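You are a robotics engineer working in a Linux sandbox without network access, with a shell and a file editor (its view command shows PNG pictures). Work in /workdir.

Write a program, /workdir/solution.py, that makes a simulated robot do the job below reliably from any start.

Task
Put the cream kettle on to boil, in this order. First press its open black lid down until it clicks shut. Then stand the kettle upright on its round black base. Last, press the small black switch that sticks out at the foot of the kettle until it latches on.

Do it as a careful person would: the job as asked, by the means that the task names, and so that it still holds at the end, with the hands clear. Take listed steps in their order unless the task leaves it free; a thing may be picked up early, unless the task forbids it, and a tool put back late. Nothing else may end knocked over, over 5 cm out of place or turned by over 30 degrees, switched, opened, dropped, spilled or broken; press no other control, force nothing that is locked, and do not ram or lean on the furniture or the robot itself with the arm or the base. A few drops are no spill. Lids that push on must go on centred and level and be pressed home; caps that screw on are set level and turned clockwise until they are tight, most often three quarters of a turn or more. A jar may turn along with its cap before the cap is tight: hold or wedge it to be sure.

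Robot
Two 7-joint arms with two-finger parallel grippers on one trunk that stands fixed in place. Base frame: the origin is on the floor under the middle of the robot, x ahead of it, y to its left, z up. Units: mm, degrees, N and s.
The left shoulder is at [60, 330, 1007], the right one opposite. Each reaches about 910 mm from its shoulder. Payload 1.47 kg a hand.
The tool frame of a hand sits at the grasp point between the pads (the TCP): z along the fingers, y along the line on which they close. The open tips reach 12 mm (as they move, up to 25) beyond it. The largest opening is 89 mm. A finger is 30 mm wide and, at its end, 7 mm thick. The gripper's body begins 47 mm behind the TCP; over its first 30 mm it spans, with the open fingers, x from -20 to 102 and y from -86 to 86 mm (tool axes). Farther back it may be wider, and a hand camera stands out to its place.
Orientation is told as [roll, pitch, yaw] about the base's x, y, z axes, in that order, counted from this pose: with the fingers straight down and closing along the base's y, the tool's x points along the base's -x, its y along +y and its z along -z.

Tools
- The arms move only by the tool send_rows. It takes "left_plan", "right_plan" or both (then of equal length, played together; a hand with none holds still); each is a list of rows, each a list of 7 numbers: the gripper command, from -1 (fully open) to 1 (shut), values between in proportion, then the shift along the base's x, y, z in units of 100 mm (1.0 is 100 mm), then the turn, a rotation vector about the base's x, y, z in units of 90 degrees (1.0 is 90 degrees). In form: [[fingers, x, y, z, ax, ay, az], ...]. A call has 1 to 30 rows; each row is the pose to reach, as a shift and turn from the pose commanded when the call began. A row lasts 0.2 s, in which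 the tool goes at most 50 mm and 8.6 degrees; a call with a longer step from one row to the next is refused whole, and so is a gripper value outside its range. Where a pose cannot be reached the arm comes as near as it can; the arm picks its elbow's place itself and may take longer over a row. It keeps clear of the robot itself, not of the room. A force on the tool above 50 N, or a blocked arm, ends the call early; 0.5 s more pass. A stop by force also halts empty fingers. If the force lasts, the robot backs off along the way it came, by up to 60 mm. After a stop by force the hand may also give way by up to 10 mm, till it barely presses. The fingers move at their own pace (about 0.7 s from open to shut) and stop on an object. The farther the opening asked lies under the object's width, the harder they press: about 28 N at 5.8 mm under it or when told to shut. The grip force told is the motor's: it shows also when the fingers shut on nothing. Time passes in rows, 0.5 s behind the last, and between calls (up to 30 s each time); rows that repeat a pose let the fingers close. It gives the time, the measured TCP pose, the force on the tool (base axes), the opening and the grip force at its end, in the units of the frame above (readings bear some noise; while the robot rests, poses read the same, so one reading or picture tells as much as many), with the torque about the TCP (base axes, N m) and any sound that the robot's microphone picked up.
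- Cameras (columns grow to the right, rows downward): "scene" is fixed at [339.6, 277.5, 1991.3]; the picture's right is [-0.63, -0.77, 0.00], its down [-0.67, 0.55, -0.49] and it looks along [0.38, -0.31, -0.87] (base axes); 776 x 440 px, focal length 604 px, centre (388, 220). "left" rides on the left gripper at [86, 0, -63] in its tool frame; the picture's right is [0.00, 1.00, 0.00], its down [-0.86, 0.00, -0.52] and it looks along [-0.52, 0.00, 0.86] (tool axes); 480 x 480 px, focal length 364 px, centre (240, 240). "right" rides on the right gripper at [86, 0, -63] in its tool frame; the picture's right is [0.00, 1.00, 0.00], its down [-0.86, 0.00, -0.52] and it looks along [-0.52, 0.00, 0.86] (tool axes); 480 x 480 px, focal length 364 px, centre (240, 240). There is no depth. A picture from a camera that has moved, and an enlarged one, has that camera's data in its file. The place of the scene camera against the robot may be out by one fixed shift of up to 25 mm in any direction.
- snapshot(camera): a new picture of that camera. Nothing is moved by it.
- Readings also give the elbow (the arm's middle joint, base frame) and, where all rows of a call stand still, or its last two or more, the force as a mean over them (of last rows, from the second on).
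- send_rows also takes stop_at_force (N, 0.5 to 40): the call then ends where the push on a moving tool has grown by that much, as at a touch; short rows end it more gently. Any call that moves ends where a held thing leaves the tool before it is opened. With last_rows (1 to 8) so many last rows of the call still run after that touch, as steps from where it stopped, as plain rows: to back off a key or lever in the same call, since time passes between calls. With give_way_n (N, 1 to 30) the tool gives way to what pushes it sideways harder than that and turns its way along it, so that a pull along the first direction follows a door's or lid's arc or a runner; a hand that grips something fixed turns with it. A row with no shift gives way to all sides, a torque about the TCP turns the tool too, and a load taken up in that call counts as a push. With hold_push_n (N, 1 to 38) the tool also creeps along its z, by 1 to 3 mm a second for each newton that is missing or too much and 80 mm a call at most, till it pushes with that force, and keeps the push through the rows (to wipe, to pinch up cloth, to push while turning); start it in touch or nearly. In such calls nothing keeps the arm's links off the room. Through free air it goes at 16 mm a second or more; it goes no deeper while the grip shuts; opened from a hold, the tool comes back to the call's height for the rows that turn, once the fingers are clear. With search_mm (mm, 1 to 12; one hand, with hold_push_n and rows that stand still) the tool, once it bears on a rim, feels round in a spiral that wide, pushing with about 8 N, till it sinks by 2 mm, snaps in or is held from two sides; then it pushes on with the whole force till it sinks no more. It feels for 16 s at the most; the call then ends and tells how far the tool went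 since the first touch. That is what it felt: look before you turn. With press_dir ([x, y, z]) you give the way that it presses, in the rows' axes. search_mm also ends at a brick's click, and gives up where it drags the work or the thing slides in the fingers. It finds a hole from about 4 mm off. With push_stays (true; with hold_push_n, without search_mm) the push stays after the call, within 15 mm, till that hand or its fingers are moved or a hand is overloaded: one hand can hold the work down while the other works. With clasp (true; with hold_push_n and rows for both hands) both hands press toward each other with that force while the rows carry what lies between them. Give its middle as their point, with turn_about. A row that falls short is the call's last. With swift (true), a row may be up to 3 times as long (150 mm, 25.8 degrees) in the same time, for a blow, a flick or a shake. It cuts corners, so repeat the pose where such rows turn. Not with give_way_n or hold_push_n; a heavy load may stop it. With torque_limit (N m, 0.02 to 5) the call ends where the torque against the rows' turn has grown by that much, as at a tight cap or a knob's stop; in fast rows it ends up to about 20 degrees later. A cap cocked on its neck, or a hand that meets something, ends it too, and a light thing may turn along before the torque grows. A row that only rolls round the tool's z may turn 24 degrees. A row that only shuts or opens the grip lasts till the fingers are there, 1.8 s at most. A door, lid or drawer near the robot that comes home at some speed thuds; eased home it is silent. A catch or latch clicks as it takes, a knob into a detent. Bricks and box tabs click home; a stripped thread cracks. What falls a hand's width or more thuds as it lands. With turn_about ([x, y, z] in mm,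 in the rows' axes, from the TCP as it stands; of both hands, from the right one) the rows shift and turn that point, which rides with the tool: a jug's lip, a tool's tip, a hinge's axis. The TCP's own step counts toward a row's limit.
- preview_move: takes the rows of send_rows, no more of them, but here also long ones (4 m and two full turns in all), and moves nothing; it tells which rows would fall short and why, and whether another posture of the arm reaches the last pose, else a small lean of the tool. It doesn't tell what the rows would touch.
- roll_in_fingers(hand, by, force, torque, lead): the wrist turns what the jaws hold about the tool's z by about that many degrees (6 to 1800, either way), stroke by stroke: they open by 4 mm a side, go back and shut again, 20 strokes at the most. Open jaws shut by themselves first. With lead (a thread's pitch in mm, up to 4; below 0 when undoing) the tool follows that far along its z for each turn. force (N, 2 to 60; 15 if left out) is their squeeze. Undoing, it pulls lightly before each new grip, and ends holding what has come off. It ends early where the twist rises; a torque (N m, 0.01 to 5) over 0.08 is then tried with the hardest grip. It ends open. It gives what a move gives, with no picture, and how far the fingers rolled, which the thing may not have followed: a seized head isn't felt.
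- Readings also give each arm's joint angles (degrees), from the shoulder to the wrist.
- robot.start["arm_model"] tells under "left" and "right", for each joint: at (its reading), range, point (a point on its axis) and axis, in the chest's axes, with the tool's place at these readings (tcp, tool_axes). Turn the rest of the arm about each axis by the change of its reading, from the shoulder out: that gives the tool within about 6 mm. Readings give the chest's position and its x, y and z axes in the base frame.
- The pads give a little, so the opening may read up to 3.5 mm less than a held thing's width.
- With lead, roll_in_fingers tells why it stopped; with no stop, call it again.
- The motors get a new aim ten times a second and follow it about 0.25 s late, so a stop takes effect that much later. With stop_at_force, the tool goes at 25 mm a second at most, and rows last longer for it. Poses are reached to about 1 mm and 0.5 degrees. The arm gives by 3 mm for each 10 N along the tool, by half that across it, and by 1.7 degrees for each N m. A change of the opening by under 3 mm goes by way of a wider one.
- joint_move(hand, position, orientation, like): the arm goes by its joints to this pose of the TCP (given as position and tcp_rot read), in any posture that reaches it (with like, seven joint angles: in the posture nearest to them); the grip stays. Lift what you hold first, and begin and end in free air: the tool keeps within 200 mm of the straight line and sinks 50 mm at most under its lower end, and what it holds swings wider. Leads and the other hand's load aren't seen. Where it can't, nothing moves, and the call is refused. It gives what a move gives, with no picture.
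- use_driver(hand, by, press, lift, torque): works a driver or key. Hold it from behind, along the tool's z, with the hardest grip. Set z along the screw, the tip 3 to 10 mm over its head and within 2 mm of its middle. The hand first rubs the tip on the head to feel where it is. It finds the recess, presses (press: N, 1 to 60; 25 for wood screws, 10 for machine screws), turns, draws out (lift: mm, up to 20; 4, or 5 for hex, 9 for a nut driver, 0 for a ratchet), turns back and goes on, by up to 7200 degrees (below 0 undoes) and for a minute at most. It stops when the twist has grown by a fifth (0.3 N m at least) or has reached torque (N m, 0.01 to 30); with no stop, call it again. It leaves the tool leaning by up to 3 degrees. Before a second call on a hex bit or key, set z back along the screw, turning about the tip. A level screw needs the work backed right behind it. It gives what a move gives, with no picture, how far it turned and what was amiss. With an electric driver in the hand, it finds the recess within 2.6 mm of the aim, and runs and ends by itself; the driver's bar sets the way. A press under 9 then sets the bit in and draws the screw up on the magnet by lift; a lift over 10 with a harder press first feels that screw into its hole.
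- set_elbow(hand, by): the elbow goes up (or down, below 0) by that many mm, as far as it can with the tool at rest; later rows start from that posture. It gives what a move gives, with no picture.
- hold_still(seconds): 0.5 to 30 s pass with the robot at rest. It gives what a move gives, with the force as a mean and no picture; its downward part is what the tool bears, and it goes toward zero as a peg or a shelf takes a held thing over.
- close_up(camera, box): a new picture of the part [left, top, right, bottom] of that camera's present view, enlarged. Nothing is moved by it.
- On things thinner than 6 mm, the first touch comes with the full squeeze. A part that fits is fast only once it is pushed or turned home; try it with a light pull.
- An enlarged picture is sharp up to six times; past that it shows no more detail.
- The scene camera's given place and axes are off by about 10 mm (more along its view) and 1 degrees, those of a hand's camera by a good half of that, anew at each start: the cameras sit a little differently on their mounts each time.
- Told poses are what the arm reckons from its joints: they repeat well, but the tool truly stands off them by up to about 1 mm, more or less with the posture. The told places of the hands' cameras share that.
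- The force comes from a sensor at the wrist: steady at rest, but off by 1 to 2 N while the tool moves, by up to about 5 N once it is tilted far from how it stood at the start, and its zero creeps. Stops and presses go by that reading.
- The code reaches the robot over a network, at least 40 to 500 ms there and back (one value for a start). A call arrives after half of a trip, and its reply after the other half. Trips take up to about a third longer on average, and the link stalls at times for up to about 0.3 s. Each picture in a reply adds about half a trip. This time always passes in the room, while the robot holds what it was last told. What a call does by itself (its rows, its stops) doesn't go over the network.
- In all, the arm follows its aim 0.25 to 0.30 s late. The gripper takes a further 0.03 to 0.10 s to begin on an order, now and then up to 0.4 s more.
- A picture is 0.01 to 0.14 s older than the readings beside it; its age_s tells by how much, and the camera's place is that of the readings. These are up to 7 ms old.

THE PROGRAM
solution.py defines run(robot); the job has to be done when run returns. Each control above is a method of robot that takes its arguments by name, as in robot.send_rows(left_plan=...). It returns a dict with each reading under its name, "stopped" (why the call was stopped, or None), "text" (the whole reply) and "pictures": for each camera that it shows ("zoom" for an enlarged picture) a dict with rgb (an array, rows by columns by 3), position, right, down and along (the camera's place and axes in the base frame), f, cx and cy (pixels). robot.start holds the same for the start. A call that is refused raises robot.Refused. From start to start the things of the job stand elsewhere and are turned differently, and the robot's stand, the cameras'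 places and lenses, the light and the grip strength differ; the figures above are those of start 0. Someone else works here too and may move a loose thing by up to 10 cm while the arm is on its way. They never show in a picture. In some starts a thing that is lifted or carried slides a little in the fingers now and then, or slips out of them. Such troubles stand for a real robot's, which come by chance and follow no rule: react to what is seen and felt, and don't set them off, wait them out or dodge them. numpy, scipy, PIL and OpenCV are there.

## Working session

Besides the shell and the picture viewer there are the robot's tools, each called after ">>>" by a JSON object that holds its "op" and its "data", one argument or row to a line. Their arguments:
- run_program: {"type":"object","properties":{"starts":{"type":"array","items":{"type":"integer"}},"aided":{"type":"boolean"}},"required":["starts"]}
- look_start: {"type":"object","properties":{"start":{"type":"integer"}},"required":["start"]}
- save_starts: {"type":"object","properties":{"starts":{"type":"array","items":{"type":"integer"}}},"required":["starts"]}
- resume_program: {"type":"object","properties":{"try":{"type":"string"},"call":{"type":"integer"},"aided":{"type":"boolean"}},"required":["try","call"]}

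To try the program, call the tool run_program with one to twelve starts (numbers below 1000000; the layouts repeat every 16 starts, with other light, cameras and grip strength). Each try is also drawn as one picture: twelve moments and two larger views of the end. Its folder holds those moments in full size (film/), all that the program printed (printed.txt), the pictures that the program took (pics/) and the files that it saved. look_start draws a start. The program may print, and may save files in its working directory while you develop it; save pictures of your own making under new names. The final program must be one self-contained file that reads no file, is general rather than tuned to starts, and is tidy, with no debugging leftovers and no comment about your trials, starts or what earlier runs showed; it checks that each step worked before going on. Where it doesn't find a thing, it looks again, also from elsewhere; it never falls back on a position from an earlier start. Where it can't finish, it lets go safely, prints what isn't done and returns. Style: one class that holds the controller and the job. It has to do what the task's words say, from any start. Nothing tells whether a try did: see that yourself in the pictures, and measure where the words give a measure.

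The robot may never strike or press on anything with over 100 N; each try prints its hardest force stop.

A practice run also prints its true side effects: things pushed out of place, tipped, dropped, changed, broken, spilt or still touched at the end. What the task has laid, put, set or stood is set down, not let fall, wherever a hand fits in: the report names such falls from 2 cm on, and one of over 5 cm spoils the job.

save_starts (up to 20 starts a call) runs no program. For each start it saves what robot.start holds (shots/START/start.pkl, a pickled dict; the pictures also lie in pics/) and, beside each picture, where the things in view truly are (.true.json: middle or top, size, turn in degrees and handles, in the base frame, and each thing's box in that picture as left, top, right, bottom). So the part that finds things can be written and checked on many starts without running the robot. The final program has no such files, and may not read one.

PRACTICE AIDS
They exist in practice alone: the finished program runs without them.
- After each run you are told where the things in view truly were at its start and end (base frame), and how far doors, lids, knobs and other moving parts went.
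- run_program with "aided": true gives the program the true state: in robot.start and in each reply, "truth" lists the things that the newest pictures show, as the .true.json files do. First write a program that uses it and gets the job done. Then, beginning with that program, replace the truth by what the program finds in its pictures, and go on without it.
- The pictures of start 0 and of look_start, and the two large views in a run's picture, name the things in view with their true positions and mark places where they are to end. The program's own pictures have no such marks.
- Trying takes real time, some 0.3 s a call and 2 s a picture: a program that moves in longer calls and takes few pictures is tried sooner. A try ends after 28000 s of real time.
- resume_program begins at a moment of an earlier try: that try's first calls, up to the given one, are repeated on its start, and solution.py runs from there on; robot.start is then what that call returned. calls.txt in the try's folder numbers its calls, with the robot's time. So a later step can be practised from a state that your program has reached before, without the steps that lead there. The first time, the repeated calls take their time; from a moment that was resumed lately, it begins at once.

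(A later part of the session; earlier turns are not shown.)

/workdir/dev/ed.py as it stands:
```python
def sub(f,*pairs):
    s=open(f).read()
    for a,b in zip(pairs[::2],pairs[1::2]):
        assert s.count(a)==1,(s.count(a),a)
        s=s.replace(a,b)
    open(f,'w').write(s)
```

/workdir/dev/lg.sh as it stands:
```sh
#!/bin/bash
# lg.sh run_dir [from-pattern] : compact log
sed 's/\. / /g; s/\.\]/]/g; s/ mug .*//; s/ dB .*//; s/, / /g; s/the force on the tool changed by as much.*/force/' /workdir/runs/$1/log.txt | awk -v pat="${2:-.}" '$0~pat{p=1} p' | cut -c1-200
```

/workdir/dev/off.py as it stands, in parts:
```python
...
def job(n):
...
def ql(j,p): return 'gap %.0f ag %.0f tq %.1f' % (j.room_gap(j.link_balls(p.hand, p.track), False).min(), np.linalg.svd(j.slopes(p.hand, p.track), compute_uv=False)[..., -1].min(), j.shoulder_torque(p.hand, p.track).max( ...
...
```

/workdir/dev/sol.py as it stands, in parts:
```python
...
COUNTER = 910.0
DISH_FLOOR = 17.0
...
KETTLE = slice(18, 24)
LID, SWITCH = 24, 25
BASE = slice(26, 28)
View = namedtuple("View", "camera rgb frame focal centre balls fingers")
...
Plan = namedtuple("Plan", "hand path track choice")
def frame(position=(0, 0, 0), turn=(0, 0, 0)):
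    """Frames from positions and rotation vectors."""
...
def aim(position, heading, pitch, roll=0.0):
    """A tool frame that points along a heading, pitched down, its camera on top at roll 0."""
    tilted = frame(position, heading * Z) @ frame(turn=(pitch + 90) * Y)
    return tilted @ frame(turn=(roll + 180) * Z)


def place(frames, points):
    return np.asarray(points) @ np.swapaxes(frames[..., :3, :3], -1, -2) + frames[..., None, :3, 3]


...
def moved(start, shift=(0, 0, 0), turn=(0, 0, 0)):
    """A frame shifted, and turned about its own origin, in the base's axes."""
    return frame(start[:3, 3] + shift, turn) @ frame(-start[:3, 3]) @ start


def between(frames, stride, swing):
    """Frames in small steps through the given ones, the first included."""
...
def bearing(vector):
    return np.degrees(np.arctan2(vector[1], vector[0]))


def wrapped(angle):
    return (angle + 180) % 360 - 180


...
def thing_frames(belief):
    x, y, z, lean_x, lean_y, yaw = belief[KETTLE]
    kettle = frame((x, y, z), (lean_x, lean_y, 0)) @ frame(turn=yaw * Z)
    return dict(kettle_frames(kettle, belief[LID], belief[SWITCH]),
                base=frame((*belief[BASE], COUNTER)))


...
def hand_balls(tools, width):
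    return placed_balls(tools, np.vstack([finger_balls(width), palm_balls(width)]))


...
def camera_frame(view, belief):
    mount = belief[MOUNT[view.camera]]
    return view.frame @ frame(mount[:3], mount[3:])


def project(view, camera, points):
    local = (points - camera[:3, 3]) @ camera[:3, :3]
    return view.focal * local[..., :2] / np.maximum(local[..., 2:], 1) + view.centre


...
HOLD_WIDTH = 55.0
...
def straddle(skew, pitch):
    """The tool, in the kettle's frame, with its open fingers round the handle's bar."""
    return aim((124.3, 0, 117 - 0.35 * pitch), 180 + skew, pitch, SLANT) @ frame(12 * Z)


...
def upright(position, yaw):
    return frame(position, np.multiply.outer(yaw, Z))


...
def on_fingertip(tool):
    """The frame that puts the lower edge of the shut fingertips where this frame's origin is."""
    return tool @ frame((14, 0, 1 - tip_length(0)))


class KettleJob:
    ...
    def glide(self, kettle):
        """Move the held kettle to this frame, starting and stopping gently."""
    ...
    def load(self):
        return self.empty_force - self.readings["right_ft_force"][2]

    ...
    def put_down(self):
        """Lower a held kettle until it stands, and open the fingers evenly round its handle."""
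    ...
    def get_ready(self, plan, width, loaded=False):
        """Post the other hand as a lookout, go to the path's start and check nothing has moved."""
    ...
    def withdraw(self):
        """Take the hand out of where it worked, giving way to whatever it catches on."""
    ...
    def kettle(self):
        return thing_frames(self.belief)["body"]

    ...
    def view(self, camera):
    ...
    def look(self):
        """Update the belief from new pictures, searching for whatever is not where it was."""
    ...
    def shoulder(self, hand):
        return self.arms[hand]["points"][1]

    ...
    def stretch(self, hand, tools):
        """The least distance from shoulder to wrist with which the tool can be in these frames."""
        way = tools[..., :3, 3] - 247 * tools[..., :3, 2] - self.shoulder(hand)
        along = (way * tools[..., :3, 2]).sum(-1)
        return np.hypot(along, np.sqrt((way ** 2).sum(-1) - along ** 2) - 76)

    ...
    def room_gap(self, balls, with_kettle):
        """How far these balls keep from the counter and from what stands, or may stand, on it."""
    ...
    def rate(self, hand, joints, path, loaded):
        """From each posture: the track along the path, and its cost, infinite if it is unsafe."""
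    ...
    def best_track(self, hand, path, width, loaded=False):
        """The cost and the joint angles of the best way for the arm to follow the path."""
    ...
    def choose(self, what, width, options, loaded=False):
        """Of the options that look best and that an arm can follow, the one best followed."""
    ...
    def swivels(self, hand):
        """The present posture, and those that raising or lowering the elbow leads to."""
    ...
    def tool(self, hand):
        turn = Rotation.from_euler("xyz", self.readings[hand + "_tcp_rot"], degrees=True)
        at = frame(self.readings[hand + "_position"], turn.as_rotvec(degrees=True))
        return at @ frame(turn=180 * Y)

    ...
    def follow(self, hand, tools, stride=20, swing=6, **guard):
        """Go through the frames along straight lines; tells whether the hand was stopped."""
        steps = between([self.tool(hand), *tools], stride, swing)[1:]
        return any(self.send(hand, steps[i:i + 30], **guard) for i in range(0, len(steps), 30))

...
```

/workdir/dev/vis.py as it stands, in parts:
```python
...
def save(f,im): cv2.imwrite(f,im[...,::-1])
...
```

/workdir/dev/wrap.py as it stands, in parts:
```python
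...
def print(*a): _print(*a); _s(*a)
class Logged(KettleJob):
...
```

View /tmp/s.png

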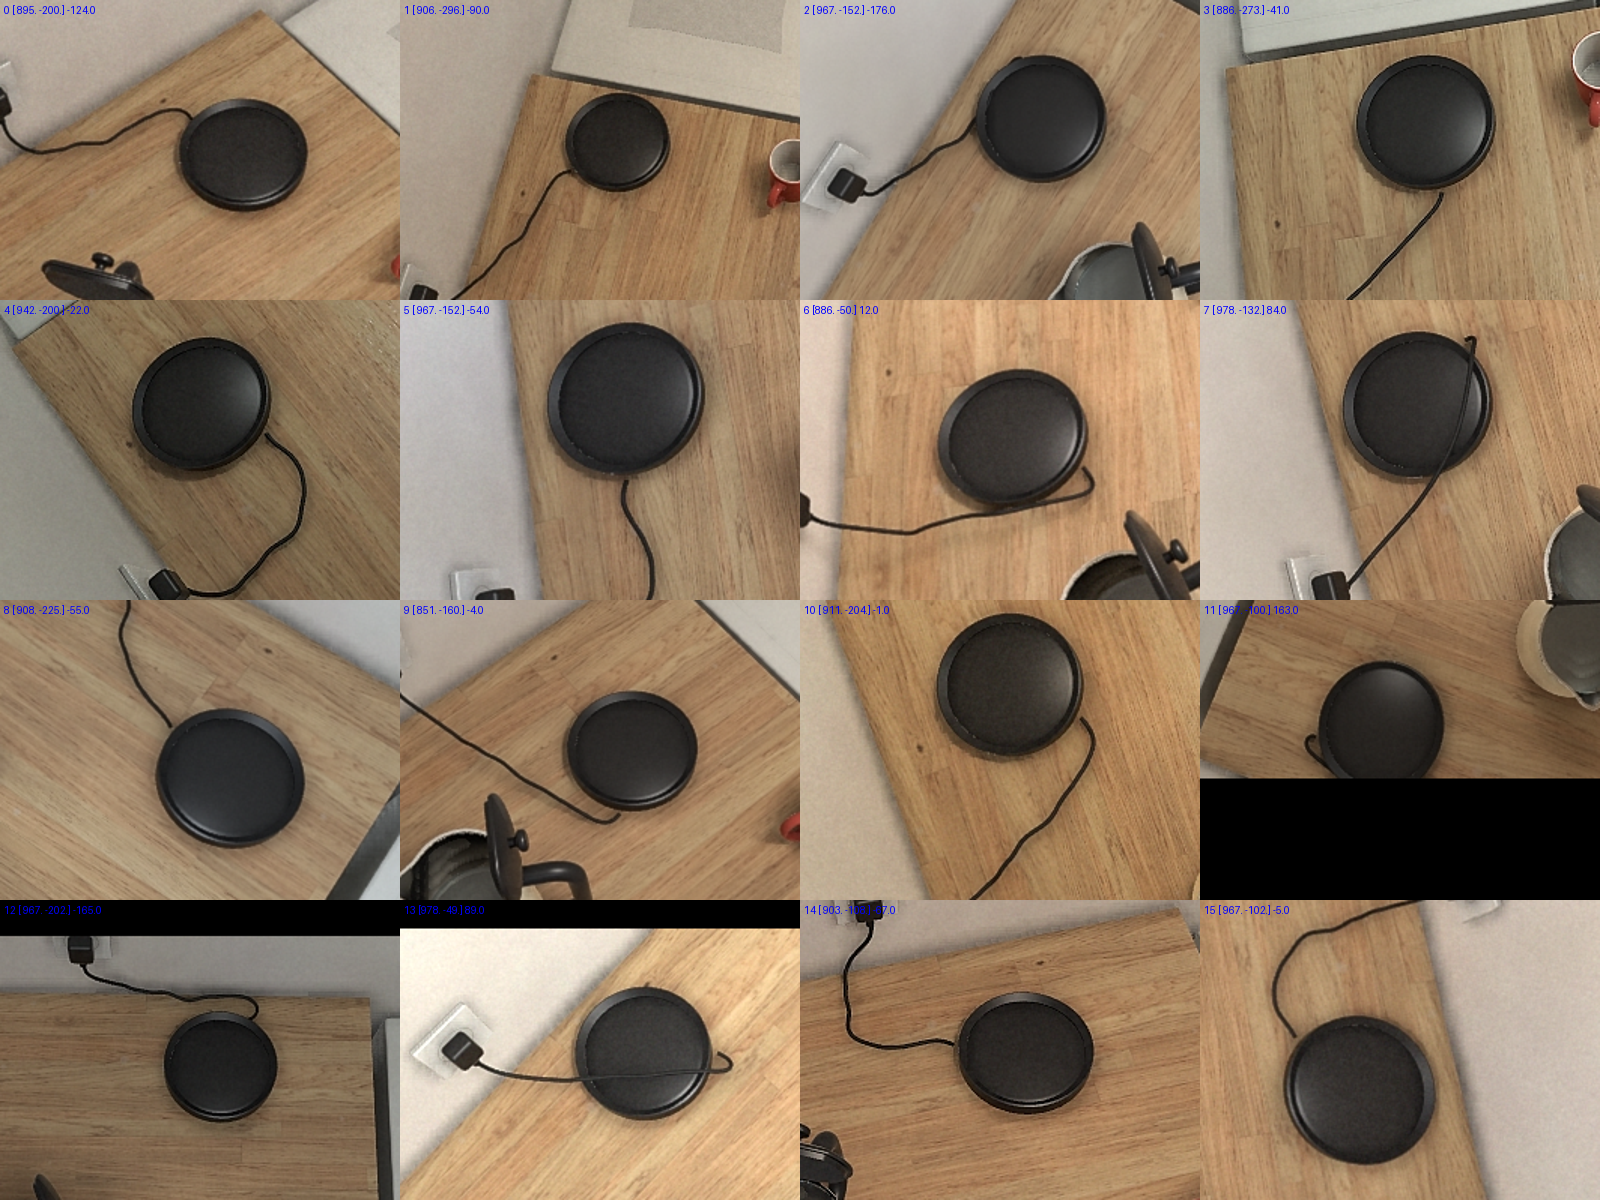

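```bash
cd /workdir/dev; sed -n 50,66p ../runs/017_start23/calls.txt | cut -c1-120; ./lg.sh 017_start29 | head -60; cat ../runs/017_start29/printed.txt | head -20; ls ../runs/017_start29
```

```text
50 95.5 s send_rows
51 96.9 s send_rows
52 100.4 s send_rows
53 100.5 s snapshot
54 100.6 s snapshot
55 100.7 s snapshot
56 102.9 s send_rows
57 105.9 s send_rows
58 106.0 s snapshot
59 106.1 s snapshot
60 106.2 s snapshot
61 109.5 s send_rows
62 114.7 s send_rows
63 114.7 s snapshot
64 114.9 s snapshot
65 115.0 s snapshot
66 133.7 s send_rows
SURVEY 0 K [628.1 152.7 910 0 0 -101.7] [82.5 2] off 404.8 ag 0.97 0.98 0.90 0.94 0.92 fits 5 err [0.1 0.8 -0.1 -0.1 -0 0.5] true 81.8 0.0
cams ['left' 'right' 'scene'] base [979.4 -48.3]
PLAN the lid right [40 34 76] [24 1 10 97 12 27 -14] [31 14 9 91 -3 20 1] gap 254 agil 60 tq 38.9
11 set_width r t 36.4 [458 -246 1319] F [-0.2 -0.3 0.3] w 0.0 19.0
LOOK 1 K [628.1 152.4 910 0 0 -101.7] [82.5 1] off 404.1 ag 0.94 0.94 0.86 0.93 0.94 fits 1 err [0.1 0.5 -0 -0.1 -0 0.5] true 81.8 0.0
17 shut_lid r t 51.0 [623 157 1174] F [-0.4 -0.2 0.2] w 0.0 18.5 ['heard: click']
18 shut_lid r t 53.0 [622 158 1162] F [0.4 0.6 8.3] w 0.0 18.1
19 withdraw r t 57.6 [622 158 1242] F [-0.1 0.1 -0.2] w 0.0 19.5
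LOOK 2 K [628.7 152.6 909.9 -0 0 -101.9] [-0.9 0.4] off 403.8 ag 0.96 0.93 0.85 0.87 0.94 fits 1 err [0.8 0.7 -0.2 -0.1 -0 0.2] true -0.0 0.0
PLAN the handle right [-61 17 -18] [105 12 -52 138 51 -41 21] [47 82 -83 53 42 21 82] gap 30 agil 57 tq 48.0
jm 24 r off 13 elbow 1 from [62 10 -9 86 25 1 -10] want [92 -1 -29 97 61 -28 -29] got [79 -1 -16 98 59 -28 -27] []
28 set_width r t 73.0 [514 4 1050] F [-0.5 0.0 0.3] w 88.4 0.0
LOOK 3 K [627.3 151.8 909.7 0 0 -101.7] [-0.4 1.4] off 404.9 ag 0.93 0.93 0.67 0.95 0.95 fits 1 err [-0.7 -0.1 -0.3 -0.1 -0 0.5] true -0.0 0.0
32 pick_up r t 79.2 [563 18 1034] F [-0.7 -0.1 0.2] w 88.4 0.1
LOOK 4 K [627.4 151.9 909.9 -0 0 -101.8] [-0.5 1] off 404.8 ag 0.94 0.92 0.81 0.93 0.95 fits 1 err [-0.6 -0 -0.2 -0.1 -0 0.4] true -0.0 0.0
36 set_width r t 83.1 [562 18 1034] F [-0.6 0.0 0.2] w 80.4 0.0
37 pick_up r t 86.5 [613 34 1017] F [-0.7 -0.1 0.2] w 80.4 0.1
LOOK 5 K [627.7 151.8 909.8 -0.1 0 -101.9] [-0.6 0.8] off 404.3 ag 0.90 0.78 0.81 0.92 0.95 fits 1 err [-0.3 -0.1 -0.3 -0.1 -0 0.2] true -0.0 0.0
41 pick_up r t 90.0 [612 33 1018] F [-0.7 -0.2 0.1] w 80.4 0.0
42 set_width r t 91.8 [612 33 1018] F [-0.5 -0.1 0.4] w 68.4 0.1
43 pick_up r t 93.2 [613 33 1030] F [-0.4 0.0 0.0] w 68.4 0.0
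44 set_width r t 94.8 [613 33 1029] F [-1.0 1.0 0.7] w 60.0 12.7 gap 75 agil 62 tq 28.7
45 pick_up r t 98.9 [613 33 1066] F [-0.3 -0.2 -13.8] w 60.4 12.8 gap 111 agil 58 tq 25.0
LOOK 6 K [597 150.3 942.7 -1.3 6.3 -93.1] [-1 1.6] off 430.4 ag 0.86 0.80 0.74 0.74 0.95 fits 2 err [-0.6 -0.7 -0.3 -0.5 0.4 -0.1] true -0.0 -0.0
Setback: the right arm cannot follow its path safely
49 put_down r t 108.1 [613 34 1035] F [-0.5 0.8 -9.3] w 59.6 11.6 gap 76 agil 67 tq 28.2 ['stopped in row 17 (right hand): force
50 set_width r t 109.9 [612 35 1035] F [-1.2 -1.0 -5.5] w 68.4 0.0
LOOK 7 K [606.1 152.3 909.9 -0 0 -91.1] [-0.7 0.5] off 423.5 ag 0.87 0.65 0.82 0.90 0.94 fits 1 err [-0.1 0.4 -0.1 -0 0 -0] true -0.0 0.0
54 put_down r t 114.9 [609 29 1016] F [-0.6 0.1 0.0] w 68.4 0.1
55 set_width r t 116.5 [609 28 1016] F [-0.7 0.0 0.0] w 80.4 0.1
56 withdraw r t 121.1 [527 3 1041] F [-0.2 0.0 0.2] w 80.4 0.1
LOOK 8 K [606.1 152.6 909.9 0 0 -91] [-0.7 -0] off 423.9 ag 0.94 0.89 0.85 0.94 0.95 fits 1 err [-0.1 0.7 -0.1 0 0 0.1] true -0.0 0.0
PLAN the handle right [-61 17 -18] [76 1 -34 147 20 -42 32] [54 78 -79 63 36 17 82] gap 31 agil 56 tq 47.8
61 set_width r t 130.4 [522 -16 1050] F [-0.4 0.0 0.0] w 88.4 0.1
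LOOK 9 K [605.7 152.5 909.9 0 0 -90.9] [-0.7 0.8] off 423.8 ag 0.94 0.92 0.72 0.95 0.95 fits 1 err [-0.6 0.7 -0.1 0 0 0.1] true -0.0 0.0
65 pick_up r t 135.8 [567 9 1033] F [-0.4 -0.5 -0.1] w 88.4 0.1
LOOK 10 K [605.9 152.5 909.9 -0 0 -91] [-0.7 0.5] off 423.6 ag 0.95 0.92 0.83 0.93 0.94 fits 1 err [-0.4 0.6 -0.1 -0 0 0.1] true -0.0 0.0
69 set_width r t 139.8 [567 9 1033] F [-0.3 -0.4 -0.1] w 80.4 0.1
70 pick_up r t 143.1 [614 34 1018] F [-0.2 0.1 0.3] w 80.4 0.0
LOOK 11 K [606.1 152.8 909.8 -0.1 0 -91.1] [-0.9 0.2] off 423.0 ag 0.90 0.79 0.81 0.92 0.93 fits 1 err [-0.1 0.9 -0.2 -0 0 -0] true -0.0 0.0
74 pick_up r t 146.6 [614 34 1018] F [-0.1 0.3 0.1] w 80.4 0.1
75 set_width r t 148.2 [614 34 1018] F [-0.4 -0.2 0.0] w 68.4 0.0
76 pick_up r t 149.6 [614 34 1030] F [-0.1 0.1 -0.3] w 68.4 0.1
77 set_width r t 151.2 [614 33 1030] F [-0.4 0.5 1.1] w 60.4 12.7 gap 73 agil 69 tq 32.4
78 pick_up r t 154.1 [614 32 1061] F [-0.3 0.3 -13.5] w 60.0 12.7 gap 106 agil 58 tq 31.5
LOOK 12 K [568.7 144.2 939.9 -1.8 6.6 -80] [-2 -0.1] off 452.6 ag 0.84 0.86 0.77 0.62 0.94 fits 2 err [-5 -1.3 -0.6 -0.5 1.1 1.1] true -0.0 -0.0
Setback: the right arm cannot follow its path safely
82 put_down r t 162.2 [614 34 1033] F [-0.5 0.9 -9.1] w 59.6 12.1 gap 69 agil 73 tq 31.9 ['stopped in row 17 (right hand): force
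83 set_width r t 164.8 [613 32 1033] F [0.1 -2.3 -3.4] w 68.8 0.5
LOOK 13 K [582.2 146.7 909.9 -0 0 -79.2] [-0.9 -0] off 441.9 ag 0.83 0.56 0.81 0.82 0.94 fits 1 err [-0.3 0.9 -0.2 -0.1 -0 -0] true -0.0 0.0
87 put_down r t 169.5 [612 29 1020] F [0.0 -0.2 -0.2] w 68.4 0.0
88 set_width r t 171.9 [611 30 1019] F [-0.2 -0.2 -0.1] w 80.4 0.1
89 withdraw r t 176.5 [535 -10 1045] F [-0.4 0.0 0.0] w 80.4 0.1
LOOK 14 K [582 147.3 909.9 0 0 -79.3] [-0.9 -0.3] off 442.4 ag 0.91 0.89 0.82 0.81 0.95 fits 1 err [0.3 1.5 -0.1 0.1 -0.3 0.1] true -0.0 0.0
PLAN the handle right [-61 17 -18] [54 2 -32 146 -26 -43 57] [53 73 -73 64 22 14 89] gap 33 agil 60 tq 47.9
95 set_width r t 187.3 [533 -35 1050] F [0.0 0.0 0.1] w 88.4 0.0
LOOK 15 K [581.6 147.2 909.9 0 0 -79.2] [-0.8 0.6] off 442.3 ag 0.90 0.90 0.72 0.85 0.94 fits 1 err [-0.1 1.3 -0 0.1 -0.3 0.2] true -0.0 0.0
99 pick_up r t 193.2 [573 -1 1034] F [0.1 0.0 0.0] w 88.4 0.0
LOOK 16 K [581.7 147.1 909.9 -0 0 -79.2] [-0.7 0.7] off 442.3 ag 0.92 0.91 0.84 0.79 0.94 fits 1 err [-0 1.3 0 0.1 -0.3 0.2] true -0.0 0.0
103 set_width r t 197.4 [573 -1 1034] F [0.0 -0.1 0.0] w 80.4 0.0
Setback: the right arm cannot follow its path safely
Setback: the right arm cannot follow its path safely
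Setback: the right arm cannot follow its path safely
Setback: the right arm has no clear way
Setback: the right arm has no clear way
Setback: the right arm cannot follow its path safely
Setback: the right arm cannot follow its path safely
Setback: the right arm cannot follow its path safely
Setback: the right arm cannot follow its path safely
Setback: the right arm cannot follow its path safely
Setback: the right arm cannot follow its path safely
Setback: the right arm cannot follow its path safely
Setback: the right arm cannot follow its path safely
Setback: the right arm cannot follow its path safely
Setback: the right arm cannot follow its path safely
Not done: standing the kettle on its base, switching it on
calls.txt
film
film.png
log.txt
look_00.pkl
look_01.pkl
look_02.pkl
look_03.pkl
look_04.pkl
look_05.pkl
look_06.pkl
look_07.pkl
look_08.pkl
look_09.pkl
look_10.pkl
look_11.pkl
look_12.pkl
look_13.pkl
look_14.pkl
look_15.pkl
look_16.pkl
look_17.pkl
look_18.pkl
look_19.pkl
look_20.pkl
look_21.pkl
look_22.pkl
look_23.pkl
look_24.pkl
look_25.pkl
look_26.pkl
look_27.pkl
look_28.pkl
look_29.pkl
look_30.pkl
look_31.pkl
look_32.pkl
look_33.pkl
look_34.pkl
look_35.pkl
look_36.pkl
look_37.pkl
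look_38.pkl
look_39.pkl
look_40.pkl
look_41.pkl
look_42.pkl
look_43.pkl
look_44.pkl
look_45.pkl
look_46.pkl
look_47.pkl
look_48.pkl
look_49.pkl
look_50.pkl
look_51.pkl
look_52.pkl
look_53.pkl
look_54.pkl
look_55.pkl
look_56.pkl
look_57.pkl
look_58.pkl
look_59.pkl
look_60.pkl
look_61.pkl
look_62.pkl
look_63.pkl
look_64.pkl
look_65.pkl
look_66.pkl
look_67.pkl
look_68.pkl
look_69.pkl
look_70.pkl
look_71.pkl
look_72.pkl
look_73.pkl
look_74.pkl
look_75.pkl
look_76.pkl
look_77.pkl
look_78.pkl
look_79.pkl
look_80.pkl
look_81.pkl
look_82.pkl
look_83.pkl
look_84.pkl
look_85.pkl
look_86.pkl
look_87.pkl
look_88.pkl
pics
printed.txt
solution.py
```

```bash
cd /workdir/dev; cat > mkexp.py <<'EOF'
"""mkexp.py RUN LOOK body.py : solution.py = sol + wrap + an experiment that starts from that look's belief"""
import sys,pickle,numpy as np
run,n,body=sys.argv[1:4]
views,before,after,last=pickle.load(open(f'/workdir/runs/{run}/look_{int(n):02d}.pkl','rb'))
s=open('sol.py').read()+open('wrap.py').read()
s+=f'''
def resumed(robot, held=False, width=None):
    j = Logged(robot); j.belief = np.array({np.round(after,3).tolist()}); j.covariance = np.diag({np.round(np.diag(before[1]),4).tolist()})
    j.found = j.sure = True; j.cameras.append('scene'); j.lid_pressed = j.belief[LID] < 5
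    if held:
        j.grip = inv(j.tool('right')) @ j.kettle(); j.width['right'] = HOLD_WIDTH; j.empty_force = 0.8
    return j
def shot(j, name, point, half=150, cams=('scene', 'left', 'right')):
    from PIL import Image
    tiles = []
    for c in cams:
        v = j.view(c); cam = camera_frame(v, j.belief); u = project(v, cam, np.array(point, float)); h = half * v.focal / norm(cam[:3, 3] - point)
        H, W = v.rgb.shape[:2]; box = [int(np.clip(u[0]-h, 0, W-20)), int(np.clip(u[1]-h, 0, H-20)), int(np.clip(u[0]+h, 20, W)), int(np.clip(u[1]+h, 20, H))]
        try: z = j.robot.close_up(camera=c, box=box)['pictures']['zoom']['rgb']
        except j.robot.Refused: z = v.rgb
        tiles.append(np.array(Image.fromarray(z).resize((480, 480))))
    Image.fromarray(np.hstack(tiles)).save(name + '.png')
'''
s+=open(body).read()
open('/workdir/solution.py','w').write(s)
EOF
cat > e1.py <<'EOF'
def run(robot):
    j = resumed(robot, True); j.look()
    base = j.base(); k = j.belief[KETTLE]
    high = 150
    j.glide(upright((*k[:2], COUNTER + high), k[5]))
    best = []
    for yaw in range(-150, -100, 4):
        way = between([upright((*k[:2], COUNTER + high), k[5]), upright(base + high * Z, yaw), upright(base + 17 * Z, yaw)], 50, 12) @ inv(j.grip)
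        c = j.rate('right', j.swivels('right'), [j.tool('right'), *way], True)[1].min()
        best.append((c, yaw, j.stretch('right', way).max()))
    print(np.round(best))
    yaw = min(best)[1] if np.isfinite(min(best)[0]) else min(best, key=lambda b: b[2])[1]
    j.glide(upright(base + high * Z, yaw)); j.look()
    j.glide(upright(j.base() + 90 * Z, yaw)); j.look()
    shot(j, 'a', j.base() + 30 * Z)
    for h in (60, 45, 35, 28):
        j.glide(upright(j.base() + h * Z, yaw)); j.look(); print(h, j.belief[BASE], j.readings['right_ft_force'])
    shot(j, 'b', j.base() + 30 * Z)
    j.put_down(); j.withdraw(); j.look()
    shot(j, 'c', j.base() + 30 * Z)
EOF
python mkexp.py 017_start23 7 e1.py
```

```text
(no output)
```

>>> {"op": "resume_program", "data": {
  "try": "017_start23",
  "call": 60,
  "aided": true
}}

```text
start 23: the program crashed; ended at 119 s after 5 calls; force stops 0; side effects: kettle is still touched; picture: runs/018_start23/film.png
truly, at the start (base frame, mm): kettle lid middle [747.0, 88.0, 1166.0], turned to 81.8 degrees (shut 0.0, open 82.0); kettle middle [765.0, 101.0, 1008.0], turned -144.0 degrees; kettle base top [978.0, -132.0, 927.0], turned 84.0 degrees; kettle switch middle [688.0, 165.0, 932.0], turned to 0.0 degrees (shut 0.0, open 14.0)
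truly, at the end (base frame, mm): kettle lid middle [997.0, -131.0, 1129.0], turned to -0.0 degrees (shut 0.0, open 82.0); kettle middle [975.0, -157.0, 1030.0], turned -125.0 degrees; kettle switch middle [878.0, -123.0, 958.0], turned to 0.0 degrees (shut 0.0, open 14.0); kettle base middle [982.0, -129.0, 921.0], turned 86.0 degrees; kettle base cord middle [973.0, -55.0, 954.0]; kettle plug middle [1088.0, 60.0, 1060.0], turned -90.0 degrees; mug middle [600.0, -270.0, 957.0], turned 70.0 degrees; top sink unit drawer middle [725.0, -79.0, 778.0], slid to 0.0 (shut 0.0, open 475.0)
truly, parts that move: kettle lid turns from 0 (shut) to 82 (open) degrees: 81.8 at the start, -0 to 81.8 on the way, -0 at the end; kettle switch turns from 0 (shut) to 14 (open) degrees: 0 at the start, 0 to 0 on the way, 0 at the end; top sink unit drawer slides from 0 (shut) to 475 (open) mm: 0 at the start, 0 to 0 on the way, 0 at the end; second sink unit drawer slides from 0 (shut) to 475 (open) mm: 0 at the start, 0 to 0 on the way, 0 at the end
[[  inf -150.  699.]
 [  inf -146.  686.]
 [  inf -142.  676.]
 [  inf -138.  667.]
 [  inf -134.  660.]
 [  inf -130.  655.]
 [  inf -126.  651.]
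 [  inf -122.  650.]
 [  inf -118.  651.]
 [  inf -114.  654.]
 [  inf -110.  658.]
 [  inf -106.  663.]
 [  inf -102.  670.]]
Traceback (most recent call last):
  File "solution.py", line 1421, in run
    j.glide(upright(base + high * Z, yaw)); j.look()
    ~~~~~~~^^^^^^^^^^^^^^^^^^^^^^^^^^^^^^^
  File "solution.py", line 723, in glide
    raise RuntimeError("the carry was stopped")
RuntimeError: the carry was stopped
```

```bash
cd /workdir/dev; ./lg.sh 018_start23; tail -8 ../runs/018_start23/calls.txt; ls ../runs/018_start23 ../runs/018_start23/film
```

```text
LOOK 0 K [845.2 36.7 945.5 1.2 2.1 -127.6] [-0.1 1] off 215.4 ag 0.92 0.92 0.78 0.93 0.90 fits 1 err [0.7 -0.7 -0.5 -0.3 -0.1 -0.1] true -0.0 0.0
4 glide r t 110.5 [781 -65 1182] F [0.9 -0.8 -13.3] w 59.3 10.1 gap 216 agil 76 tq 43.3
[[inf -150 699] [inf -146 686] [inf -142 676] [inf -138 667] [inf -134 660] [inf -130 655] [inf -126 651] [inf -122 650] [inf -118 651] [inf -114 654] [inf -110 658] [inf -106 663] [inf -102 670]]
5 glide r t 118.6 [937 -234 1061] F [0.2 0.3 -10.5] w 56.4 3.1 gap 56 agil 18 tq 52.8 ['stopped in row 19 (right hand): the arm was blocked; the commanded pose is ']
58 106.0 s snapshot
59 106.1 s snapshot
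60 106.2 s snapshot
61 106.4 s snapshot
62 106.5 s snapshot
63 106.7 s snapshot
64 110.5 s send_rows
65 118.6 s send_rows
../runs/018_start23:
calls.txt
film
film.png
log.txt
look_00.pkl
pics
printed.txt
solution.py

../runs/018_start23/film:
00_0s.png
01_11s.png
02_22s.png
03_34s.png
04_56s.png
05_66s.png
06_72s.png
07_85s.png
08_97s.png
09_106s.png
10_107s.png
11_119s.png
```

View /workdir/runs/018_start23/film.png

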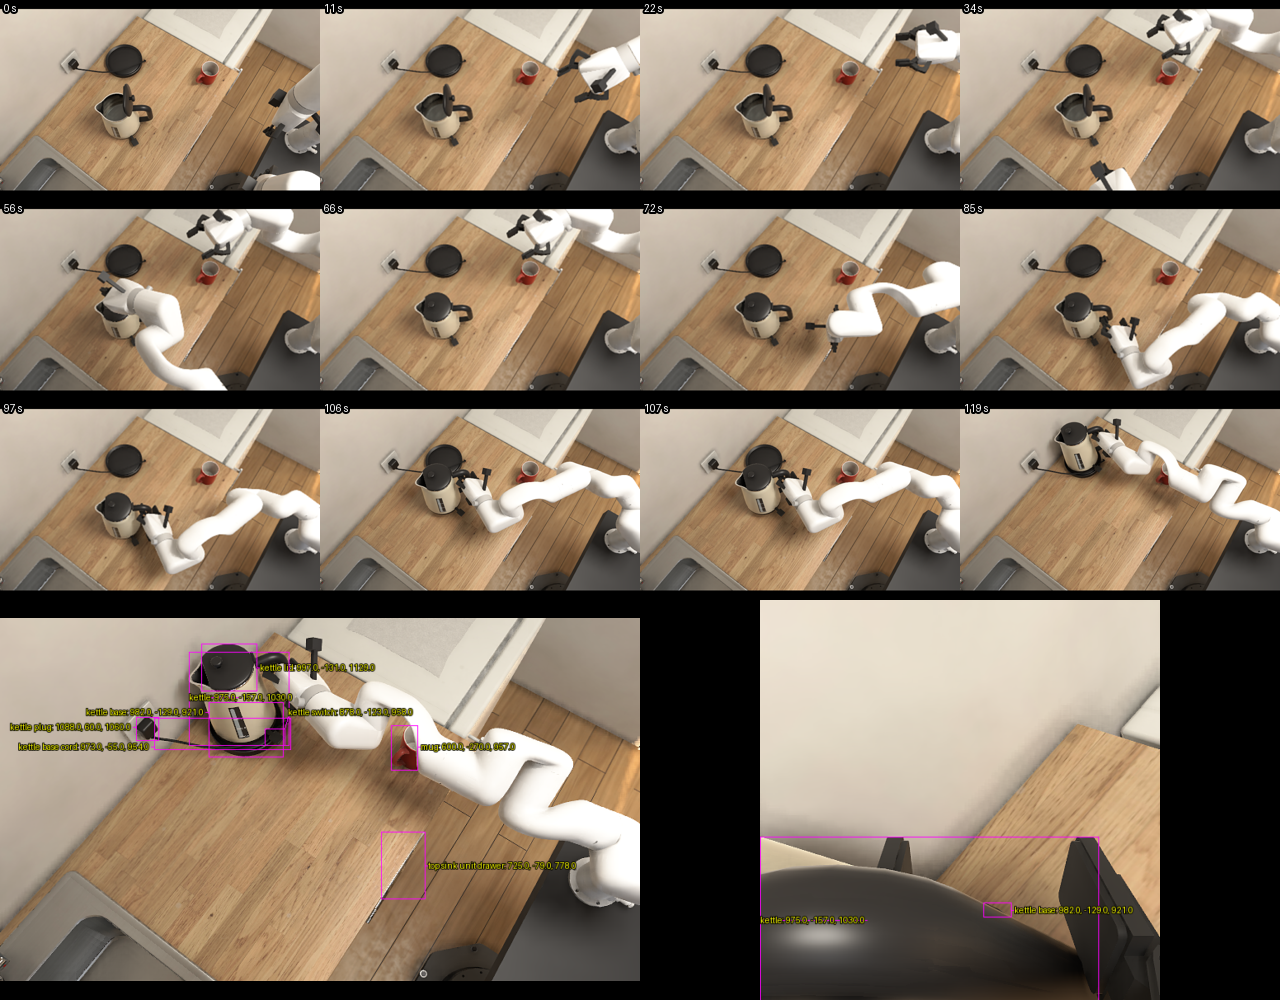

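```bash
cd /workdir/dev; cat > hang.py <<'EOF'
import glob,pickle,re
from sol import *
np.set_printoptions(suppress=True,precision=1,linewidth=200)
for d in sorted(glob.glob('../runs/01[1-7]_*')):
    try: log=open(d+'/log.txt').read().split('\n')
    except: continue
    plan=None; k=0
    for l in log:
        if l.startswith('PLAN the handle'): plan=l.split(']')[0].split('[')[1]; k=0
        m=re.match(r'LOOK (\d+)',l)
        if m and plan:
            views,before,after,last=pickle.load(open(f'{d}/look_{int(m[1]):02d}.pkl','rb'))
            if before[2] is None: continue
            v=View(*views[1]); tool=v.frame@inv(np.array([[0,-0.857,-0.515,86],[1,0,0,0],[0,-0.515,0.857,-63],[0,0,0,1.]]))
            K=thing_frames(after)['body']; g=inv(K)@tool; bar=place(inv(g),[(124.3,0,110)])[0]
            k+=1
            if k in(1,3): print(d[8:],plan,'|',k,'skew %.0f pitch %.0f roll %.0f'%(wrapped(bearing(g[:3,2])-180),-np.degrees(np.arcsin(g[2,2])),np.degrees(np.arctan2(g[2,1],g[2,0]))),'tcp',g[:3,3],'bar',bar, 'lean',after[21:23])
EOF
python hang.py | awk '!s[$1 $2 $3 $6]++' | head -50
```

```text
013_start18 -75 17 -17 | 1 skew -79 pitch 15 roll -40 tcp [120.8  10.9 119.7] bar [-8.5  9.  -8.4] lean [2.1 1.3]
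013_start18 -75 17 -17 | 3 skew -86 pitch 12 roll -40 tcp [121.6  11.4 120.8] bar [-8.7  9.9 -9. ] lean [0.4 1.2]
013_start20 -82 17 -6 | 1 skew -84 pitch 17 roll -40 tcp [120.1  10.  121. ] bar [-8.4 11.  -6.8] lean [-0.2  2.4]
013_start20 -82 17 -6 | 3 skew -77 pitch 16 roll -40 tcp [118.8  13.9 121.1] bar [ -9.9  11.1 -11.1] lean [-0.6 -0.8]
013_start21 -75 17 -17 | 1 skew -80 pitch 15 roll -41 tcp [120.5  10.3 119.5] bar [-7.7  9.2 -8.1] lean [2.1 1.8]
013_start21 -75 17 -17 | 3 skew -87 pitch 12 roll -40 tcp [120.9  11.4 120.1] bar [-7.5 10.1 -9.2] lean [0.2 0.7]
013_start22 -75 17 5 | 1 skew -76 pitch 17 roll -41 tcp [120.4  11.8 120.7] bar [-9.9  9.7 -8.7] lean [1.2 0.9]
013_start22 -75 17 5 | 3 skew -78 pitch 16 roll -40 tcp [121.3  11.5 121. ] bar [-10.2   9.5  -8.4] lean [-0.2  0.5]
013_start23 -68 17 -16 | 1 skew -76 pitch 14 roll -40 tcp [119.8  10.3 120.2] bar [-8.4  9.5 -8.3] lean [2.6 2.4]
013_start23 -68 17 -16 | 3 skew -72 pitch 9 roll -39 tcp [181.3 235.2 119.3] bar [-111.9  -70.7 -202.8] lean [1.6 2.2]
013_start24 -75 17 -7 | 1 skew -79 pitch 15 roll -39 tcp [120.3   9.6 122.4] bar [-9.9 10.8 -6.8] lean [-0.  4.]
013_start24 -75 17 -7 | 3 skew -87 pitch 12 roll -39 tcp [122.1  10.5 120.8] bar [-8.8  9.3 -8.2] lean [-0.   1.1]
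017_start22 -75 23 -2 | 1 skew -79 pitch 22 roll -41 tcp [121.   12.2 116.8] bar [-7.7  7.9 -9.2] lean [1.3 1.2]
017_start22 -75 23 -2 | 3 skew -82 pitch 17 roll -40 tcp [121.8  13.6 120.5] bar [-10.2   9.6 -10.3] lean [-0.5  1.6]
017_start23 -68 17 -23 | 1 skew -76 pitch 14 roll -40 tcp [119.9  10.2 121. ] bar [-9.  10.  -7.9] lean [2.6 2.3]
017_start23 -68 17 -23 | 3 skew -95 pitch 6 roll -40 tcp [122.9  11.6 122.4] bar [ -8.8  10.6 -10. ] lean [1.9 5. ]
017_start23 -61 17 -17 | 1 skew -72 pitch 12 roll -41 tcp [119.5   8.7 121.9] bar [-9.2 10.2 -7.1] lean [2.2 5.2]
017_start28 -75 23 -20 | 1 skew -77 pitch 23 roll -41 tcp [121.4  12.4 116.8] bar [-8.5  7.3 -9.1] lean [0.6 1.1]
017_start28 -75 23 -20 | 3 skew -78 pitch 16 roll -40 tcp [119.6  16.5 120.6] bar [-10.6  10.5 -13.6] lean [2.1 5.3]
017_start29 -61 17 -18 | 1 skew -70 pitch 11 roll -41 tcp [119.9   8.  120.1] bar [-7.9  8.7 -7. ] lean [-1.3  6.3]
017_start29 -61 23 -18 | 1 skew -66 pitch 20 roll -42 tcp [119.9   9.8 115.1] bar [-6.2  5.7 -8.4] lean [-3.1  2.4]
```

```bash
cd /workdir/dev; cat > far.py <<'EOF'
from off import *
np.set_printoptions(suppress=True,precision=0,linewidth=200)
j=job(7)
for dist in (900,920,940,960):
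  base=j.shoulder('right')*(1,1,0)+dist*np.array([np.cos(.22),np.sin(.22),0])+(0,0,910); j.belief[BASE]=base[:2]
  out=[]
  for skew,pitch in ((-86,12),(-84,17),(-79,23),(-74,29),(-70,35),(-66,41),(-75,17),(-68,23)):
    g=straddle(skew,pitch); g=moved(g,8*Z)
    best=None
    for h in range(-45,15,5):
        path=np.array([upright(base+36*Z,h-180-skew)@g,upright(base+17*Z,h-180-skew)@g]); st=j.stretch('right',path).max()
        if best is None or st<best[0]: best=(st,h,path)
    c,tr=j.best_track('right',best[2],60,True)
    s='%d/%d st %.0f h %d'%(skew,pitch,best[0],best[1])
    if np.isfinite(c): s+=' '+ql(j,Plan('right',None,tr,None))
    out.append(s)
  print(dist); print('\n'.join('   '+o for o in out))
EOF
python far.py
```

```text
900
   -86/12 st 593 h -25 gap 40 ag 61 tq 46.0
   -84/17 st 594 h -25 gap 50 ag 88 tq 45.8
   -79/23 st 594 h -20 gap 55 ag 87 tq 44.2
   -74/29 st 595 h -20 gap 71 ag 81 tq 46.0
   -70/35 st 601 h -20 gap 73 ag 76 tq 45.6
   -66/41 st 609 h -15 gap 93 ag 71 tq 45.3
   -75/17 st 581 h -20 gap 51 ag 86 tq 46.2
   -68/23 st 578 h -20 gap 64 ag 85 tq 45.9
920
   -86/12 st 613 h -25 gap 29 ag 78 tq 47.0
   -84/17 st 614 h -25 gap 28 ag 71 tq 45.9
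   -79/23 st 613 h -20 gap 54 ag 73 tq 46.5
   -74/29 st 615 h -20 gap 63 ag 68 tq 45.8
   -70/35 st 620 h -20 gap 80 ag 61 tq 46.0
   -66/41 st 629 h -15 gap 92 ag 52 tq 47.1
   -75/17 st 601 h -20 gap 40 ag 87 tq 44.8
   -68/23 st 598 h -20 gap 60 ag 84 tq 45.1
940
   -86/12 st 633 h -25 gap 20 ag 52 tq 49.7
   -84/17 st 634 h -25 gap 32 ag 50 tq 49.8
   -79/23 st 633 h -20 gap 42 ag 51 tq 49.6
   -74/29 st 634 h -20 gap 61 ag 47 tq 49.4
   -70/35 st 640 h -20 gap 79 ag 36 tq 49.8
   -66/41 st 648 h -15
   -75/17 st 621 h -20 gap 42 ag 67 tq 48.3
   -68/23 st 618 h -20 gap 52 ag 72 tq 46.3
960
   -86/12 st 653 h -25
   -84/17 st 654 h -25
   -79/23 st 653 h -20
   -74/29 st 654 h -20
   -70/35 st 659 h -20
   -66/41 st 668 h -15
   -75/17 st 640 h -20
   -68/23 st 637 h -20
```

```bash
cd /workdir/dev; python cord1.py; python - <<'EOF'
import json,glob
for n in (7,13,6):
    for p in glob.glob(f'/workdir/shots/{n}/pics/*scene.true.json'):
        for t in json.load(open(p))['things']:
            if 'cord' in t['name'] or 'plug' in t['name'] or 'base' in t['name']: print(n,t)
EOF
```

```text
017_start23 [(-80, -8, 17), (-60, -82, 10), (-40, -90, 24), (-20, -88, 32), (0, -78, 2), (20, -82, 4), (40, -80, 12), (60, 45, 14), (80, 10, 84), (100, 5, 47), (120, 22, 57), (140, 38, 70), (160, 65, 87), (180, 87, 102), (200, 80, 140)]
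017_start29 [(-80, -32, 20), (-60, -98, 10), (-40, -88, 14), (-20, -80, 2), (0, -85, 10), (20, -80, 2), (40, -70, 12), (60, 48, 17), (80, 0, 67), (100, 40, 47), (120, 58, 60)]
017_start22 [(-80, -15, 14), (-60, 48, 14), (-40, -68, 7), (-20, -80, 2), (0, -85, 2), (20, -82, 2), (40, -98, 142), (60, -88, 4), (80, -92, 10), (100, -72, 27), (120, 140, 60)]
7 {'name': 'kettle base', 'top': [978.0, -132.0, 927.0], 'size': [20.0, 20.0], 'yaw': 84.0}
13 {'name': 'kettle base', 'top': [978.0, -49.0, 927.0], 'size': [20.0, 20.0], 'yaw': 89.0}
6 {'name': 'kettle base', 'top': [886.0, -50.0, 927.0], 'size': [20.0, 20.0], 'yaw': 12.0}
```

```bash
cd /workdir/dev; sed -n 19,23p ../runs/017_start29/calls.txt; cat > e2.py <<'EOF'
def u(a): return np.array([np.cos(np.radians(a)), np.sin(np.radians(a)), 0])
def run(robot):
    j = resumed(robot); j.width['right'] = 0; j.look()
    B = j.base(); shot(j, 'a', B + 30 * Z, 200)
    spot = B + 58 * u(185) + DISH_FLOOR * Z
    def options():
        for off, pitch in product((0, -15, 15), (25, 32, 40)):
            t = on_fingertip(aim(spot, bearing(spot - j.shoulder('right')) + off, pitch))
            path = np.array([moved(t, (-40, 0, 70)), moved(t, 25 * Z), t, moved(t, 35 * u(170))])
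            yield j.stretch('right', path).max(), 'right', path, (off, pitch)
    plan = j.choose('base', 0, options()); print(j.stretch('right', plan.path))
    j.get_ready(plan, 0); p = plan.path
    j.follow('right', p[1:2]); shot(j, 'b', B + 30 * Z, 200)
    j.follow('right', [moved(p[2], -8 * Z)], stride=2.5, stop_at_force=7)
    print('touch', j.tool('right')[:3, 3] - p[2][:3, 3])
    j.follow('right', [moved(j.tool('right'), 35 * u(170))], stride=4)
    j.follow('right', [moved(j.tool('right'), (-30, 0, 70))])
    j.look(); print('moved', j.base() - B); shot(j, 'c', B + 30 * Z, 200)
EOF
python mkexp.py 017_start29 2 e2.py
```

```text
19 57.6 s send_rows
20 57.9 s snapshot
21 58.3 s snapshot
22 58.7 s snapshot
23 63.7 s joint_move
```

>>> {"op": "resume_program", "data": {
  "try": "017_start29",
  "call": 22,
  "aided": true
}}

```text
start 29: the program crashed; ended at 64 s after 9 calls; force stops 0; side effects: none; picture: runs/019_start29/film.png
truly, at the start (base frame, mm): kettle lid middle [618.0, 100.0, 1166.0], turned to 81.8 degrees (shut 0.0, open 82.0); kettle middle [622.0, 121.0, 1008.0], turned -102.0 degrees; kettle base top [978.0, -49.0, 927.0], turned 89.0 degrees; kettle switch middle [522.0, 118.0, 932.0], turned to 0.0 degrees (shut 0.0, open 14.0)
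truly, at the end (base frame, mm): kettle lid middle [628.0, 148.0, 1109.0], turned to -0.0 degrees (shut 0.0, open 82.0); kettle middle [622.0, 121.0, 1008.0], turned -102.0 degrees; kettle base top [978.0, -49.0, 927.0], turned 89.0 degrees; kettle switch middle [522.0, 118.0, 932.0], turned to 0.0 degrees (shut 0.0, open 14.0)
truly, parts that move: kettle lid turns from 0 (shut) to 82 (open) degrees: 81.8 at the start, -0 to 81.8 on the way, -0 at the end; kettle switch turns from 0 (shut) to 14 (open) degrees: 0 at the start, 0 to 0 on the way, 0 at the end; top sink unit drawer slides from 0 (shut) to 475 (open) mm: 0 at the start, 0 to 0 on the way, 0 at the end
Traceback (most recent call last):
  File "solution.py", line 1419, in run
    plan = j.choose('base', 0, options()); print(j.stretch('right', plan.path))
  File "solution.py", line 1386, in choose
    p = super().choose(what, width, options, loaded); c = p.choice
  File "solution.py", line 1199, in choose
    raise RuntimeError(f"no hand can get at {what}")
RuntimeError: no hand can get at base
```

```bash
cd /workdir/dev; python - <<'EOF'
from ed import sub
sub('e2.py',"path = np.array([moved(t, (-40, 0, 70)), moved(t, 25 * Z), t, moved(t, 35 * u(170))])","t = moved(t, 15 * Z); path = np.array([moved(t, (-40, 0, 55)), moved(t, 10 * Z), t, moved(t, 35 * u(170))])","moved(p[2], -8 * Z)","moved(p[2], -23 * Z)")
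EOF
python mkexp.py 017_start29 2 e2.py
```

```text
(no output)
```

>>> {"op": "resume_program", "data": {
  "try": "017_start29",
  "call": 22,
  "aided": true
}}

```text
start 29: the program crashed; ended at 64 s after 9 calls; force stops 0; side effects: none; picture: runs/020_start29/film.png
truly, at the start (base frame, mm): kettle lid middle [618.0, 100.0, 1166.0], turned to 81.8 degrees (shut 0.0, open 82.0); kettle middle [622.0, 121.0, 1008.0], turned -102.0 degrees; kettle base top [978.0, -49.0, 927.0], turned 89.0 degrees; kettle switch middle [522.0, 118.0, 932.0], turned to 0.0 degrees (shut 0.0, open 14.0)
truly, at the end (base frame, mm): kettle lid middle [628.0, 148.0, 1109.0], turned to -0.0 degrees (shut 0.0, open 82.0); kettle middle [622.0, 121.0, 1008.0], turned -102.0 degrees; kettle base top [978.0, -49.0, 927.0], turned 89.0 degrees; kettle switch middle [522.0, 118.0, 932.0], turned to 0.0 degrees (shut 0.0, open 14.0)
truly, parts that move: kettle lid turns from 0 (shut) to 82 (open) degrees: 81.8 at the start, -0 to 81.8 on the way, -0 at the end; kettle switch turns from 0 (shut) to 14 (open) degrees: 0 at the start, 0 to 0 on the way, 0 at the end
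Traceback (most recent call last):
  File "solution.py", line 1419, in run
    plan = j.choose('base', 0, options()); print(j.stretch('right', plan.path))
  File "solution.py", line 1386, in choose
    p = super().choose(what, width, options, loaded); c = p.choice
  File "solution.py", line 1199, in choose
    raise RuntimeError(f"no hand can get at {what}")
RuntimeError: no hand can get at base
```

```bash
cd /workdir/dev; cat > far2.py <<'EOF'
from off import *
j=job(13)
def u(a): return np.array([np.cos(np.radians(a)), np.sin(np.radians(a)), 0])
B=j.base()
for r in (58,70):
  spot = B + r * u(190) + DISH_FLOOR * Z
  for pitch in (15,20,25,32,40):
   s=f'r {r} d {norm((spot-j.shoulder("right"))[:2]):.0f} p {pitch}:'
   for off in (0,-20,20):
    t = on_fingertip(aim(spot, bearing(spot - j.shoulder('right')) + off, pitch)); t=moved(t,15*Z)
    c,tr=j.best_track('right',np.array([t,moved(t,35*u(170))]),0)
    s+=' | st %.0f hg %.0f '%(j.stretch('right',t),j.room_gap(hand_balls(t,0),False))+(ql(j,Plan('right',None,tr,None))[:-8] if np.isfinite(c) else 'inf')
   print(s)
EOF
python far2.py
```

```text
r 58 d 902 p 15: | st 628 hg 9 gap 26 ag 21 | st 630 hg 9 gap 40 ag 41 | st 630 hg 9 inf
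r 58 d 902 p 20: | st 629 hg 9 gap 28 ag 33 | st 634 hg 9 gap 41 ag 44 | st 634 hg 9 gap 24 ag 40
r 58 d 902 p 25: | st 632 hg 9 gap 38 ag 43 | st 640 hg 9 gap 47 ag 40 | st 640 hg 9 gap 22 ag 32
r 58 d 902 p 32: | st 641 hg 9 inf | st 651 hg 9 inf | st 651 hg 9 inf
r 58 d 902 p 40: | st 659 hg 9 inf | st 669 hg 9 inf | st 669 hg 9 inf
r 70 d 891 p 15: | st 617 hg 9 gap 42 ag 28 | st 618 hg 9 gap 42 ag 53 | st 618 hg 9 inf
r 70 d 891 p 20: | st 617 hg 9 gap 37 ag 37 | st 622 hg 9 gap 43 ag 48 | st 622 hg 9 gap 22 ag 56
r 70 d 891 p 25: | st 620 hg 9 gap 47 ag 48 | st 628 hg 9 gap 51 ag 57 | st 628 hg 9 gap 23 ag 50
r 70 d 891 p 32: | st 630 hg 9 gap 52 ag 47 | st 639 hg 9 gap 62 ag 40 | st 639 hg 9 gap 28 ag 35
r 70 d 891 p 40: | st 647 hg 9 inf | st 657 hg 9 inf | st 657 hg 9 inf
```

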